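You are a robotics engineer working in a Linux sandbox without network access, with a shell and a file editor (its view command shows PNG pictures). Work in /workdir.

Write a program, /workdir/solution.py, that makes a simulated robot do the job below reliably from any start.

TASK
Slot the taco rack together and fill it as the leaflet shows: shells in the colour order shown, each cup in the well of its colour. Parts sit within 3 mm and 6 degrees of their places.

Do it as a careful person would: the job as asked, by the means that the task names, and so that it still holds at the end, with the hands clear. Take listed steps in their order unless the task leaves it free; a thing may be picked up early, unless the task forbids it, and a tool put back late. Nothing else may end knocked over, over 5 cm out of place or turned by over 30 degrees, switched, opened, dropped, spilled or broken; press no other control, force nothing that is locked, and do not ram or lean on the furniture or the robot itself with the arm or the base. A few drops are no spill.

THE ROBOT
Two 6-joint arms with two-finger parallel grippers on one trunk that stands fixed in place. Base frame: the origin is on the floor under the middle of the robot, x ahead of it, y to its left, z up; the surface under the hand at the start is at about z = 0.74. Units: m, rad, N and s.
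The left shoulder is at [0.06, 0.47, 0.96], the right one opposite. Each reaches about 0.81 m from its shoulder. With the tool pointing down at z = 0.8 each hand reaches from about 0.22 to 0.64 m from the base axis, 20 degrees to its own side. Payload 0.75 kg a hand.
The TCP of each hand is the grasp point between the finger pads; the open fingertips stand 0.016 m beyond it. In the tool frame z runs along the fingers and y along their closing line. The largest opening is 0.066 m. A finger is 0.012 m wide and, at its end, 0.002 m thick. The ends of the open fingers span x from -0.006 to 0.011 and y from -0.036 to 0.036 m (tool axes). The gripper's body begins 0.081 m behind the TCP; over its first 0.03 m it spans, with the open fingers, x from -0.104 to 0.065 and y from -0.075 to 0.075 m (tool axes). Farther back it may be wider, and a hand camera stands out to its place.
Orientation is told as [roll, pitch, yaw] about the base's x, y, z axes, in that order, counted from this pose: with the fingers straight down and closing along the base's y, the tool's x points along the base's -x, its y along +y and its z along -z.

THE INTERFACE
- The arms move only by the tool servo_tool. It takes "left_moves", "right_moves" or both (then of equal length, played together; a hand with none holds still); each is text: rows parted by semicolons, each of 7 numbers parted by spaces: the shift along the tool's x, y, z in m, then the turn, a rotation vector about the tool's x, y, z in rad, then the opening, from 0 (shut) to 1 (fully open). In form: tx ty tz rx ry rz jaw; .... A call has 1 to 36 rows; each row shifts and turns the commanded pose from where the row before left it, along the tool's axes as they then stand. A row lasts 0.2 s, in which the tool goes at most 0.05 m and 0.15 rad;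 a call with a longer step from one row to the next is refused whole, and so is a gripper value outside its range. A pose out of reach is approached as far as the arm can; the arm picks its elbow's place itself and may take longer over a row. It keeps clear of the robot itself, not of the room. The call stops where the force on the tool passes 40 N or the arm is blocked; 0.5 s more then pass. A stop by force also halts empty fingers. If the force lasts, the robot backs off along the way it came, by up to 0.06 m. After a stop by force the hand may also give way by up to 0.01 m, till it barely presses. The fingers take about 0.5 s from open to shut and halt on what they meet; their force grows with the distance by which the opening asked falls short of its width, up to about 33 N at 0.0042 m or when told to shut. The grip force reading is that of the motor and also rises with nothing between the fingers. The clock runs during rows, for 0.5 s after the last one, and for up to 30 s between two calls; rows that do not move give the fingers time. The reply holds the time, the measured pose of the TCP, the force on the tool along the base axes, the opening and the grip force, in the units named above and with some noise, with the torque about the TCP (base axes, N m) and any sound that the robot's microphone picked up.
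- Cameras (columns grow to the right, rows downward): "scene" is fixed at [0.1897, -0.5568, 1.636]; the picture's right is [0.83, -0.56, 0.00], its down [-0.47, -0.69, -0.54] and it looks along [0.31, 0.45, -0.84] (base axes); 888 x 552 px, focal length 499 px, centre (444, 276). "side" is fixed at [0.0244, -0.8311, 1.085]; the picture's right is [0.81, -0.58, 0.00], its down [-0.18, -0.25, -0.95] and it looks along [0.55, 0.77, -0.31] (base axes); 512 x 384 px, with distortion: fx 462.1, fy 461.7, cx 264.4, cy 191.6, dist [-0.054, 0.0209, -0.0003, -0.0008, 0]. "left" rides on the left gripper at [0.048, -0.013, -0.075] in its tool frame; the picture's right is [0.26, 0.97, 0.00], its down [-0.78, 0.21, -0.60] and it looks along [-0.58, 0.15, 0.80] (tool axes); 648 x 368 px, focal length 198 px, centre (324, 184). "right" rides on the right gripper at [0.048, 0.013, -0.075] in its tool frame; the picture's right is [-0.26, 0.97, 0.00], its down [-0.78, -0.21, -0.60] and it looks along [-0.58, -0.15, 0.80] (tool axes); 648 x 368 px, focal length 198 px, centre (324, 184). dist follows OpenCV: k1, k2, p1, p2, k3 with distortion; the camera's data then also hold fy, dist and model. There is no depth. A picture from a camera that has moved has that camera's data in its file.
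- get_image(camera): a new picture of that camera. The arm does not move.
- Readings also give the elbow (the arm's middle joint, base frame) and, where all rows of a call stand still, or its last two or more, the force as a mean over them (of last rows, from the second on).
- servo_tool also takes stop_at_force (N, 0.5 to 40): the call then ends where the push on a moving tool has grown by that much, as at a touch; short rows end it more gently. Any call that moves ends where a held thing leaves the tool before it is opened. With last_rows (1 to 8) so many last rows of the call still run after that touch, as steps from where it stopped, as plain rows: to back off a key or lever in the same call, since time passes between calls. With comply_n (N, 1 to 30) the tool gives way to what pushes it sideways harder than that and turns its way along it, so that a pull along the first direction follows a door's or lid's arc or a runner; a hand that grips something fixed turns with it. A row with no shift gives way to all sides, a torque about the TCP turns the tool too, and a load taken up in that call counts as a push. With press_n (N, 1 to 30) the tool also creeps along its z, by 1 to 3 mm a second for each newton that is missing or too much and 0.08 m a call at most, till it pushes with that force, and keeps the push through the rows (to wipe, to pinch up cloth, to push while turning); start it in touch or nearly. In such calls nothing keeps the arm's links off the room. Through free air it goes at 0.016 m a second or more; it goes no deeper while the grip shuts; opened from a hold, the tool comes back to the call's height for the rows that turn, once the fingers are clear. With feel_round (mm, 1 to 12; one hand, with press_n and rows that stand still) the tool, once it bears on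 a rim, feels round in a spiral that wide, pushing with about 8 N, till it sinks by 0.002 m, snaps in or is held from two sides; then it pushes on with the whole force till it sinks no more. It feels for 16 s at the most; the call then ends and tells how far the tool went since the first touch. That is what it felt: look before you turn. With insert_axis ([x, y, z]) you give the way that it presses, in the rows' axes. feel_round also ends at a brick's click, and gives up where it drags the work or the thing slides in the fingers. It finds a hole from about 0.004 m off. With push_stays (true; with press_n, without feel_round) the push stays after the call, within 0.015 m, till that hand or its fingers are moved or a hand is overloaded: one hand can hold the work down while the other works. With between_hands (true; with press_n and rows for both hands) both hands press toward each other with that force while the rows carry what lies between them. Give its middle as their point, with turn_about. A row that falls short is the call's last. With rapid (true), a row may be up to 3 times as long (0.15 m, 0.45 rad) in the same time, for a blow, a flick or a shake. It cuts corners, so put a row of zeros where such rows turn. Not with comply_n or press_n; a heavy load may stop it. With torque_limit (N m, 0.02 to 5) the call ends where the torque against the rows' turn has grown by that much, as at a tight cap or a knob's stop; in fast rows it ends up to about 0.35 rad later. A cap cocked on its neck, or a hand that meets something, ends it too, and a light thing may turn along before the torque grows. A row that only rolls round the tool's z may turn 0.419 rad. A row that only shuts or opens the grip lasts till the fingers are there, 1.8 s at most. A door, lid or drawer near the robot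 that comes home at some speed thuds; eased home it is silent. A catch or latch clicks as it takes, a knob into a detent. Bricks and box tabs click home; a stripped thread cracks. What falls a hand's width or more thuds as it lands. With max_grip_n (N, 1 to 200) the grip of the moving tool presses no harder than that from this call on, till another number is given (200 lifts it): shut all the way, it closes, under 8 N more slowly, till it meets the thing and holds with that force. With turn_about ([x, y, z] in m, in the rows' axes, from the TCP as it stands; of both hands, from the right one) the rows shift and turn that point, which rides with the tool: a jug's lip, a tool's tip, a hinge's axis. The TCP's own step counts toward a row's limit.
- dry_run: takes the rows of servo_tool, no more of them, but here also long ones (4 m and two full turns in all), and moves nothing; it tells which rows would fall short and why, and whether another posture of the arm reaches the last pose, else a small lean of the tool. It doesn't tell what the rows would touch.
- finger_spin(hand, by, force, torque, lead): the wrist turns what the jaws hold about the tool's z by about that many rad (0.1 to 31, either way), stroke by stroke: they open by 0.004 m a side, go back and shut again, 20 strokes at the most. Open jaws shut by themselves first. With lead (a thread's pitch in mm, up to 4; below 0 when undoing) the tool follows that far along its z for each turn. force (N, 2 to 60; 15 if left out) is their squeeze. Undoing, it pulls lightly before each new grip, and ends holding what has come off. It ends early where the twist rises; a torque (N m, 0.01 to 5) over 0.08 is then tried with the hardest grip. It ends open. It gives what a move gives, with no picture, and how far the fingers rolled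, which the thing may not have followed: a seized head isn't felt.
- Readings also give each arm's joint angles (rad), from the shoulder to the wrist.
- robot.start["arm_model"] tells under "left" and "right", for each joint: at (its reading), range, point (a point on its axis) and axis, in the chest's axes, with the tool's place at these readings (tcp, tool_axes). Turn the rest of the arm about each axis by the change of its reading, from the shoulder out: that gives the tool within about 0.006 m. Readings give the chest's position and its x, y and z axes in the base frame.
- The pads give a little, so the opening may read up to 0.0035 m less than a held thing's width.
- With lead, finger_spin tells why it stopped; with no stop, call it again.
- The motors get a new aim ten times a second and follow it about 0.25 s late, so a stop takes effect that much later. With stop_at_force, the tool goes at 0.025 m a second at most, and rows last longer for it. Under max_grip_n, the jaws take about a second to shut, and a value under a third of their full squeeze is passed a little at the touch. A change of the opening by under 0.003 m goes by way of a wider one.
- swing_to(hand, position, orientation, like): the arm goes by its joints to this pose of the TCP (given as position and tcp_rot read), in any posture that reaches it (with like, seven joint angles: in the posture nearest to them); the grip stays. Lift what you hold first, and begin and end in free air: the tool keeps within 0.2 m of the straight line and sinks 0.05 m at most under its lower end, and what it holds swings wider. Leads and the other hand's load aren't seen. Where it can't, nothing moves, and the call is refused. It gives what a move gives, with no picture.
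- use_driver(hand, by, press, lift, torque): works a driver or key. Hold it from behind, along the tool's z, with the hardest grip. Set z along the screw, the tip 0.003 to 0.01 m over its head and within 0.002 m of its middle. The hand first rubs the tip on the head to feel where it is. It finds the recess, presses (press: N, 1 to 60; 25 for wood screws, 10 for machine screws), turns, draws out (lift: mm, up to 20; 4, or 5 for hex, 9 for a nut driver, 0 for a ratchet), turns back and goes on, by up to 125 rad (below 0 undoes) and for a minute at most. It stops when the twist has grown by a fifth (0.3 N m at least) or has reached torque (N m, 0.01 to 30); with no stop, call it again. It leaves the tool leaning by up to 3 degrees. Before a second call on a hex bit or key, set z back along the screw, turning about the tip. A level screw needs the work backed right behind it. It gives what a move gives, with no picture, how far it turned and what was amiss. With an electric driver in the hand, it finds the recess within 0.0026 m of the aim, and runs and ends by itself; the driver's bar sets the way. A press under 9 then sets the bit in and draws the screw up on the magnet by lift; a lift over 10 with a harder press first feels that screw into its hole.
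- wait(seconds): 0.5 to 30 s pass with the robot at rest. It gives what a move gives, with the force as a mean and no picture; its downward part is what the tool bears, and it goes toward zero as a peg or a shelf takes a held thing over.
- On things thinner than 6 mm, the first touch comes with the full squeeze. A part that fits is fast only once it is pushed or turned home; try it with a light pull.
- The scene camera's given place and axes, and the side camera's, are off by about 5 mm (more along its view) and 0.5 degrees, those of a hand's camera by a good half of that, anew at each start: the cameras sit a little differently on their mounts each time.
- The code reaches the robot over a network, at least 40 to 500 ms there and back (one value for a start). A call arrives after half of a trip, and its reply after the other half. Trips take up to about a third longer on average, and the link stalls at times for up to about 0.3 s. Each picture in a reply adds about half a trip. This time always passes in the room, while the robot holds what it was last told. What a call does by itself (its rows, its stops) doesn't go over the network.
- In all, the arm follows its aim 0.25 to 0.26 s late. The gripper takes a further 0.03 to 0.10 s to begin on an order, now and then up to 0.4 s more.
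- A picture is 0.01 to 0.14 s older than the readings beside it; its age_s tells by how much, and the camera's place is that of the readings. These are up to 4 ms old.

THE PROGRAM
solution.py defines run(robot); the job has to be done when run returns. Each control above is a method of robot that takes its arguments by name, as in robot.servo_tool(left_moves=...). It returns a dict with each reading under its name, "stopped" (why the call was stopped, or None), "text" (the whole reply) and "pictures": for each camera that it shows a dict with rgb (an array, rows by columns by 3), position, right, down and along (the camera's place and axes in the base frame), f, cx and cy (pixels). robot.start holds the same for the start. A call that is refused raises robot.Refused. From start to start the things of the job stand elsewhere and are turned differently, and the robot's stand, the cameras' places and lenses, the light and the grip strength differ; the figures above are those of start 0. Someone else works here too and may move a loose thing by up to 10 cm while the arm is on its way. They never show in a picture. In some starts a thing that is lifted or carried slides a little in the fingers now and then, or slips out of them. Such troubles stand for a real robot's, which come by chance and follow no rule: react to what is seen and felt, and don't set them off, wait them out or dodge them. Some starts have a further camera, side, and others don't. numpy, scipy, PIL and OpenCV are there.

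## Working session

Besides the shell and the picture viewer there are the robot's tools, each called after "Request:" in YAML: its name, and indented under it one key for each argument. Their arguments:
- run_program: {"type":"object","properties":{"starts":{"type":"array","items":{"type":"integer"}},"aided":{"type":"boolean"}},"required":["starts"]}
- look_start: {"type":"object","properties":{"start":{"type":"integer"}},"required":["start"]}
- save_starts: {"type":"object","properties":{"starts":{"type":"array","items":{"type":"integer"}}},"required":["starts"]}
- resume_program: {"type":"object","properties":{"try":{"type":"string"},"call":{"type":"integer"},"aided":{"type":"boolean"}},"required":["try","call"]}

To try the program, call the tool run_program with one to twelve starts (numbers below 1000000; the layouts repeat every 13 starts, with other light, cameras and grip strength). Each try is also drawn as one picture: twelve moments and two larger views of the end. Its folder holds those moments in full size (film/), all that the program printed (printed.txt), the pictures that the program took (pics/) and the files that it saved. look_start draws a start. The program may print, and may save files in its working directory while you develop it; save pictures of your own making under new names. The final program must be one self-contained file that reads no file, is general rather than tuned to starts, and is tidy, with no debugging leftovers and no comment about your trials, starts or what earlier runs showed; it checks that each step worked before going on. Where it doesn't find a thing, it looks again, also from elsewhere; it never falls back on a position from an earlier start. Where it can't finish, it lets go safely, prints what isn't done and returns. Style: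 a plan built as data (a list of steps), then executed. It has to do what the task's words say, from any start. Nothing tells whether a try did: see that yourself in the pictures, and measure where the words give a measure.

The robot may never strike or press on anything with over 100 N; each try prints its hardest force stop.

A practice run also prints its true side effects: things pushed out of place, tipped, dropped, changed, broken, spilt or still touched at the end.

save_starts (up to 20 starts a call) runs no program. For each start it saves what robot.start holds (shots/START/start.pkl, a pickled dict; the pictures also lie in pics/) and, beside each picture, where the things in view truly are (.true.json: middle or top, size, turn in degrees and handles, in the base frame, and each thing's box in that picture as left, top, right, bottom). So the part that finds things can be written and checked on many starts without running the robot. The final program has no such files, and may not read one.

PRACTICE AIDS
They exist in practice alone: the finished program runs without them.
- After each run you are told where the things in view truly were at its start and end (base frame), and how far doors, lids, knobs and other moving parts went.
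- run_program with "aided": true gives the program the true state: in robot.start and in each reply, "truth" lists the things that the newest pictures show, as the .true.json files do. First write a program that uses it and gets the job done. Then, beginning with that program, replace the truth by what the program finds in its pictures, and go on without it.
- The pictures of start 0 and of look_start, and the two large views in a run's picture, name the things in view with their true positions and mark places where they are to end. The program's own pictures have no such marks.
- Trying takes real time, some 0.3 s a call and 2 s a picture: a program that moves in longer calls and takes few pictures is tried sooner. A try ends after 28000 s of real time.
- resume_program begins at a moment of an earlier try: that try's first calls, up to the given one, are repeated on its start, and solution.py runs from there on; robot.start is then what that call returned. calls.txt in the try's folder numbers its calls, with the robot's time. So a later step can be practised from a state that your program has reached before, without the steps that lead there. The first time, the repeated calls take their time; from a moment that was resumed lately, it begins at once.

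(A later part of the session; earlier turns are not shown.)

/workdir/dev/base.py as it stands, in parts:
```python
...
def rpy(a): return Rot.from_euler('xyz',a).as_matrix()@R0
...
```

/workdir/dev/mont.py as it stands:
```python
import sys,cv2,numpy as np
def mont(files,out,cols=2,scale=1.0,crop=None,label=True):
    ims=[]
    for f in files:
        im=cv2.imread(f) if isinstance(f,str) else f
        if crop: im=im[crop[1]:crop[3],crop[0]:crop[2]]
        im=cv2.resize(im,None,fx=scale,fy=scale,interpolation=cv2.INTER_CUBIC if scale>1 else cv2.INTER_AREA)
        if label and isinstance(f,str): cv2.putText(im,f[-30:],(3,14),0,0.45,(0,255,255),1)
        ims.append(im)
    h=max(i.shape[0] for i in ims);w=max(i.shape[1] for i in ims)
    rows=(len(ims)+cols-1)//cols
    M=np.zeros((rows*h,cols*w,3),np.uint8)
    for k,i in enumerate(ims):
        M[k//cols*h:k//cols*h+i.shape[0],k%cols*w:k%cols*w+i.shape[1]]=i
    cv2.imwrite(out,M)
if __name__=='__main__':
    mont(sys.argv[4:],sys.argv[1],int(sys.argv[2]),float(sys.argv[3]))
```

View /workdir/dev/v/a.png

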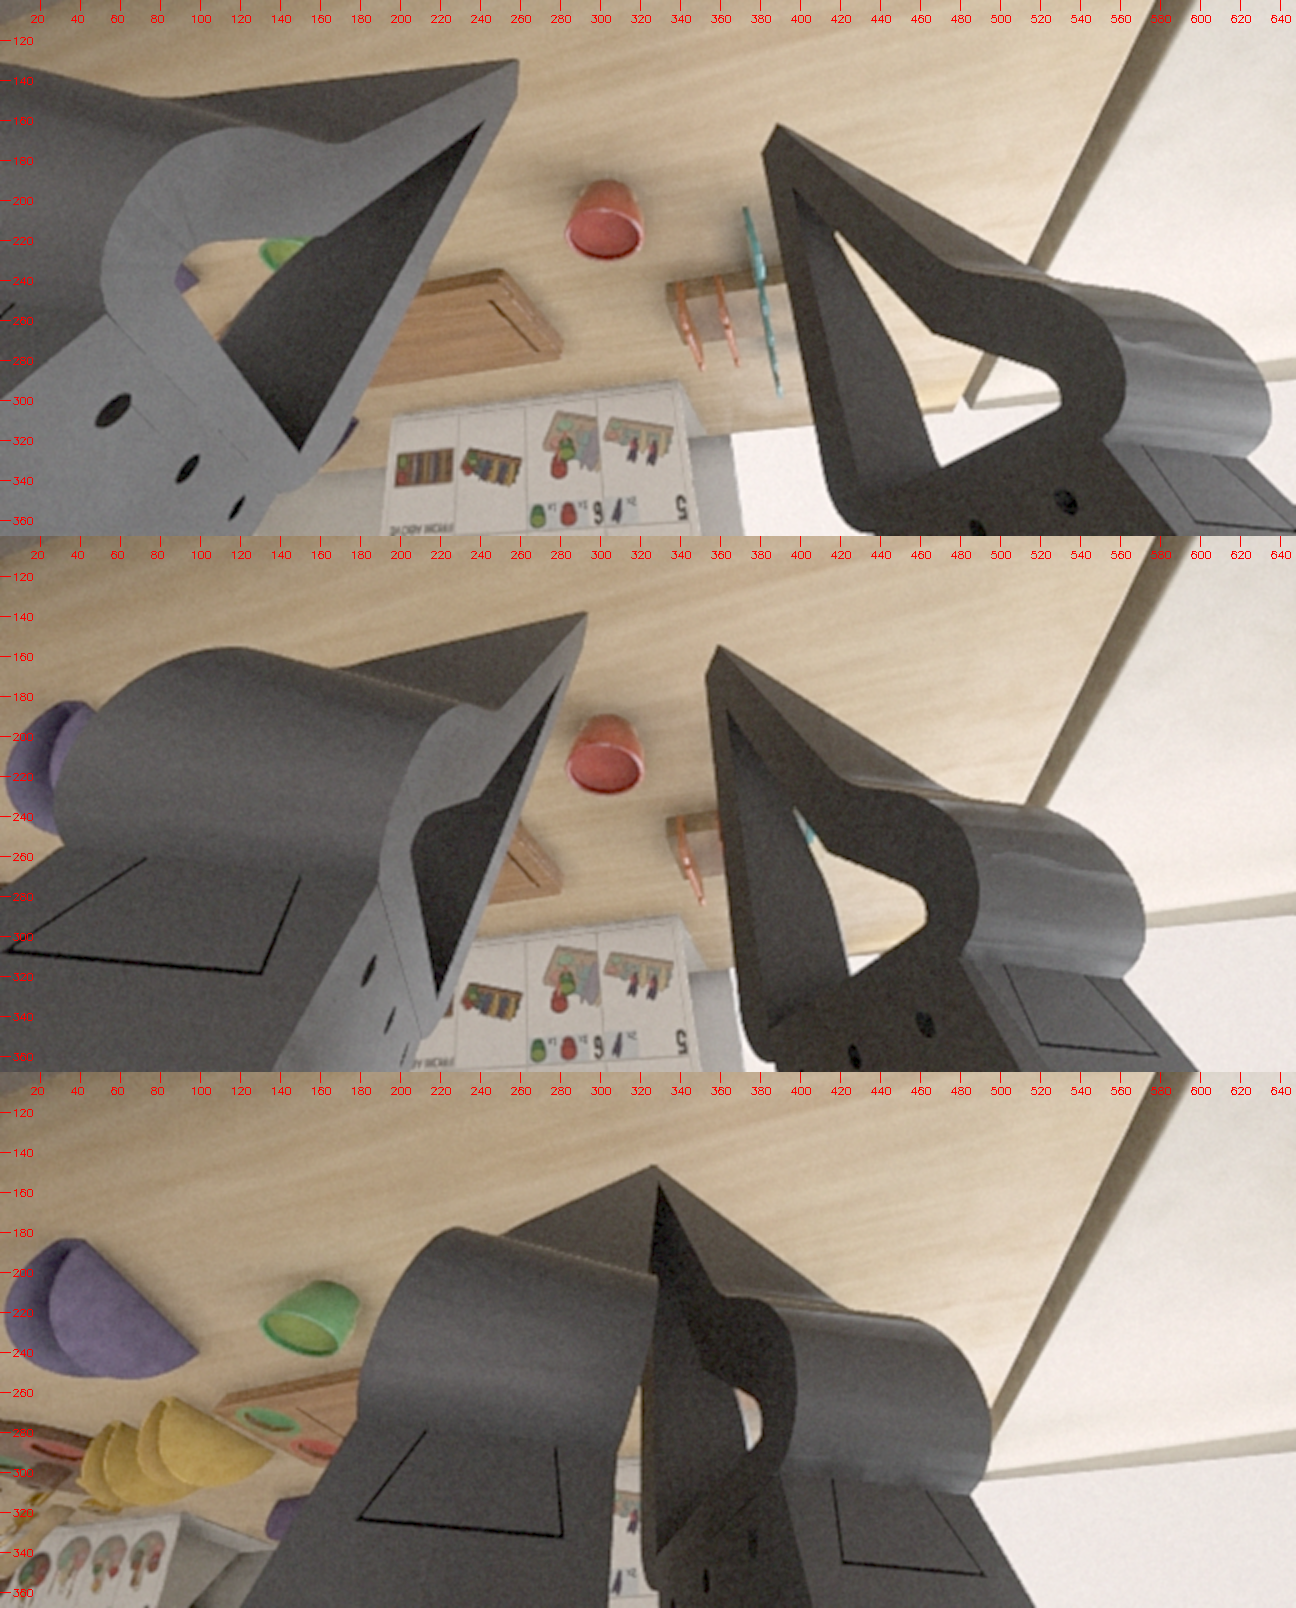

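```bash
cd /workdir; python3 - <<'E'
import sys,pickle,cv2,numpy as np; sys.path.insert(0,'dev')
from base import *
np.set_printoptions(linewidth=200,suppress=True,precision=4)
M={'left':[],'right':[]}
for s in (19,7,20,5):
  L=pickle.load(open(f'runs/005_start{s}/log.pkl','rb'))
  for i,e in enumerate(L):
    if e.get('cam') in M and e['tag']=='view':
        h=e['cam']; r=L[i-1]['r']; P=e['r']['pictures'][h]; R=rpy(r[h+'_tcp_rot'])
        M[h].append(np.r_[R.T@(P['position']-r[h+'_position']),R.T@P['right'],R.T@P['down'],R.T@P['along']])
for h in M: print(h,np.median(M[h],0),np.std(M[h],0)[:4])
m=np.median(M['left'],0); c=m[:3]; Rc=m[3:].reshape(3,3).T
def ray(u,v): return Rc@[(u-324)/198.4,(v-184)/198.4,1]
def onplane(u,v,y): d=ray(u,v); return (c+d*(y-c[1])/d[1])*1e3
np.set_printoptions(precision=1)
for p in [(258.5,129.5),(258.5,147),(142,346),(170,171),(125,163),(75,185),(52,235),(53,257),(0,298),(120,368)]: print('near',p,onplane(*p,-0.033))
for p in [(389,161.5),(381,176),(418,352),(470,231),(545,250),(563,290),(552,320)]: print('far',p,onplane(*p,0.033))
def tri(obs):
    A=[];b=[]
    for (u,v,dy) in obs:
        d=ray(u,v); d/=np.linalg.norm(d); Q=np.eye(3)-np.outer(d,d); A.append(Q); b.append(Q@(c-[0,dy,0]))
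    return np.linalg.lstsq(np.vstack(A),np.concatenate(b),rcond=None)[0]*1e3
print('tip',tri([(258.5,129.5,-.033),(292.5,137.8,-.0165),(327,146.5,0),(359.5,155,.0165),(389,161.5,.033)]))
print('tip2',tri([(258.5,147,-.033),(353,171,.0165),(381,176,.033)]))
print('groove near',tri([(3,308,-.0165),(179,323,0)]),tri([(131,318,-.0165),(281,332,0)]))
print('hump foot near',tri([(31,256,-.0165),(179,274,0)]), 'far',tri([(632,327,.033),(562,318,.0165),(486,310,0)]))
print('hump top near',tri([(118,156,-.0165),(228,178,0)]))
print('back edge far',tri([(520,237,.033),(472,230,.0165),(420,218,0)]),'near',tri([(80,149,-.033),(165,166,-.0165),(250,181,0)]))
E
```

```text
left [ 0.0482 -0.0126 -0.0745  0.2556  0.9668 -0.0006 -0.776   0.2051 -0.5964 -0.5766  0.1534  0.8027] [0.0008 0.0005 0.0003 0.0023]
right [ 0.0484  0.0123 -0.0744 -0.2559  0.9667 -0.0004 -0.7756 -0.2055 -0.5968 -0.5771 -0.1523  0.8025] [0.0008 0.0007 0.0002 0.0023]
near (258.5, 129.5) [  7.1 -33.   14.4]
near (258.5, 147) [ -3.4 -33.   17. ]
near (142, 346) [ -3.9 -33.  -63. ]
near (170, 171) [ 24.  -33.  -46.3]
near (125, 163) [ 29.9 -33.  -53.3]
near (75, 185) [ 30.9 -33.  -59. ]
near (52, 235) [ 27.7 -33.  -62.6]
near (53, 257) [ 25.6 -33.  -63.5]
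near (0, 298) [ 25.8 -33.  -67.3]
near (120, 368) [ -0.7 -33.  -66.6]
far (389, 161.5) [ 6.9 33.  14.3]
far (381, 176) [-2.6 33.  14.6]
far (418, 352) [-16.4  33.  -57.2]
far (470, 231) [ 19.7  33.  -41.5]
far (545, 250) [ 28.9  33.  -53.3]
far (563, 290) [ 26.4  33.  -59. ]
far (552, 320) [ 21.8  33.  -61.7]
tip [ 7.2 -0.1 13.7]
tip2 [-2.9  0.4 15. ]
groove near [ 18.6 -21.9 -65.8] [ 18.8 -10.2 -65.7]
hump foot near [ 18.7 -24.8 -60.4] far [ 20.3  22.3 -60.5]
hump top near [ 25.5 -23.3 -47. ]
back edge far [ 16.9  22.5 -37.1] near [ 18.7 -22.1 -38.7]
```

```bash
cd /workdir; python3 - <<'E'
import sys,pickle,cv2,numpy as np; sys.path.insert(0,'dev')
from mont import mont
ims=[]
for s in (7,20,19,5):
    L=pickle.load(open(f'runs/005_start{s}/log.pkl','rb'))
    v=[e['r']['pictures'][e['cam']]['rgb'][...,::-1].copy() for e in L if e.get('cam') in('left','right') and e['tag']=='view']
    ims+=v[1::4]
mont(ims,'dev/v/a.png',4,0.62)
E
```

```text
(no output)
```

View /workdir/dev/v/a.png

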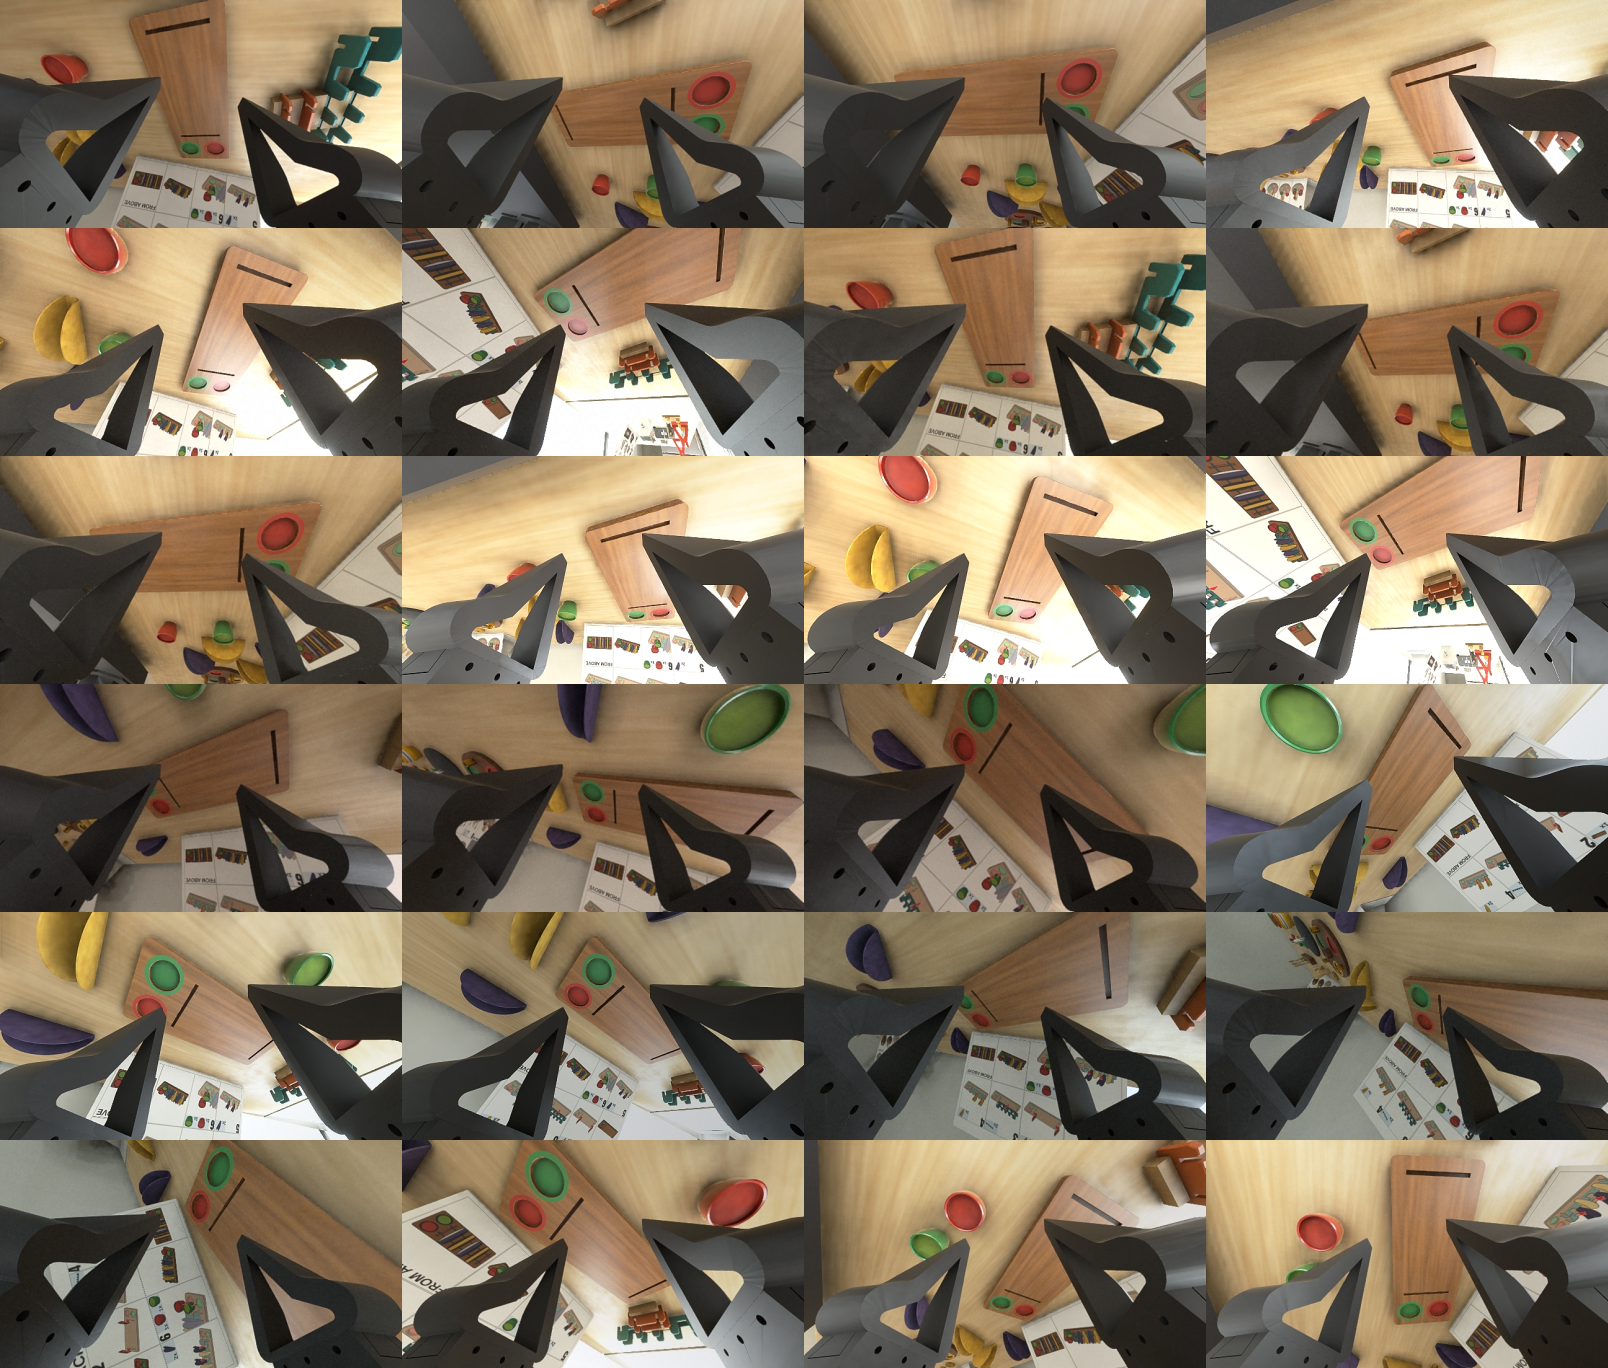

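Request:
save_starts:
  starts: [13,14,15,16,17,18,19,20,21,22,23,24,25,26,27,28,29,30,31,32]

```text
shots/13: start.pkl, pics/000_scene.true.json, pics/000_right.true.json, pics/000_left.true.json, pics/000_side.true.json
shots/14: start.pkl, pics/000_scene.true.json, pics/000_right.true.json, pics/000_left.true.json, pics/000_side.true.json
shots/15: start.pkl, pics/000_scene.true.json, pics/000_right.true.json, pics/000_left.true.json, pics/000_side.true.json
shots/16: start.pkl, pics/000_scene.true.json, pics/000_right.true.json, pics/000_left.true.json, pics/000_side.true.json
shots/17: start.pkl, pics/000_scene.true.json, pics/000_right.true.json, pics/000_left.true.json, pics/000_side.true.json
shots/18: start.pkl, pics/000_scene.true.json, pics/000_right.true.json, pics/000_left.true.json, pics/000_side.true.json
shots/19: start.pkl, pics/000_scene.true.json, pics/000_right.true.json, pics/000_left.true.json, pics/000_side.true.json
shots/20: start.pkl, pics/000_scene.true.json, pics/000_right.true.json, pics/000_left.true.json, pics/000_side.true.json
shots/21: start.pkl, pics/000_scene.true.json, pics/000_right.true.json, pics/000_left.true.json, pics/000_side.true.json
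shots/22: start.pkl, pics/000_scene.true.json, pics/000_right.true.json, pics/000_left.true.json, pics/000_side.true.json
shots/23: start.pkl, pics/000_scene.true.json, pics/000_right.true.json, pics/000_left.true.json, pics/000_side.true.json
shots/24: start.pkl, pics/000_scene.true.json, pics/000_right.true.json, pics/000_left.true.json, pics/000_side.true.json
shots/25: start.pkl, pics/000_scene.true.json, pics/000_right.true.json, pics/000_left.true.json, pics/000_side.true.json
shots/26: start.pkl, pics/000_scene.true.json, pics/000_right.true.json, pics/000_left.true.json, pics/000_side.true.json
shots/27: start.pkl, pics/000_scene.true.json, pics/000_right.true.json, pics/000_left.true.json, pics/000_side.true.json
shots/28: start.pkl, pics/000_scene.true.json, pics/000_right.true.json, pics/000_left.true.json, pics/000_side.true.json
shots/29: start.pkl, pics/000_scene.true.json, pics/000_right.true.json, pics/000_left.true.json, pics/000_side.true.json
shots/30: start.pkl, pics/000_scene.true.json, pics/000_right.true.json, pics/000_left.true.json, pics/000_side.true.json
shots/31: start.pkl, pics/000_scene.true.json, pics/000_right.true.json, pics/000_left.true.json, pics/000_side.true.json
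shots/32: start.pkl, pics/000_scene.true.json, pics/000_right.true.json, pics/000_left.true.json, pics/000_side.true.json
```

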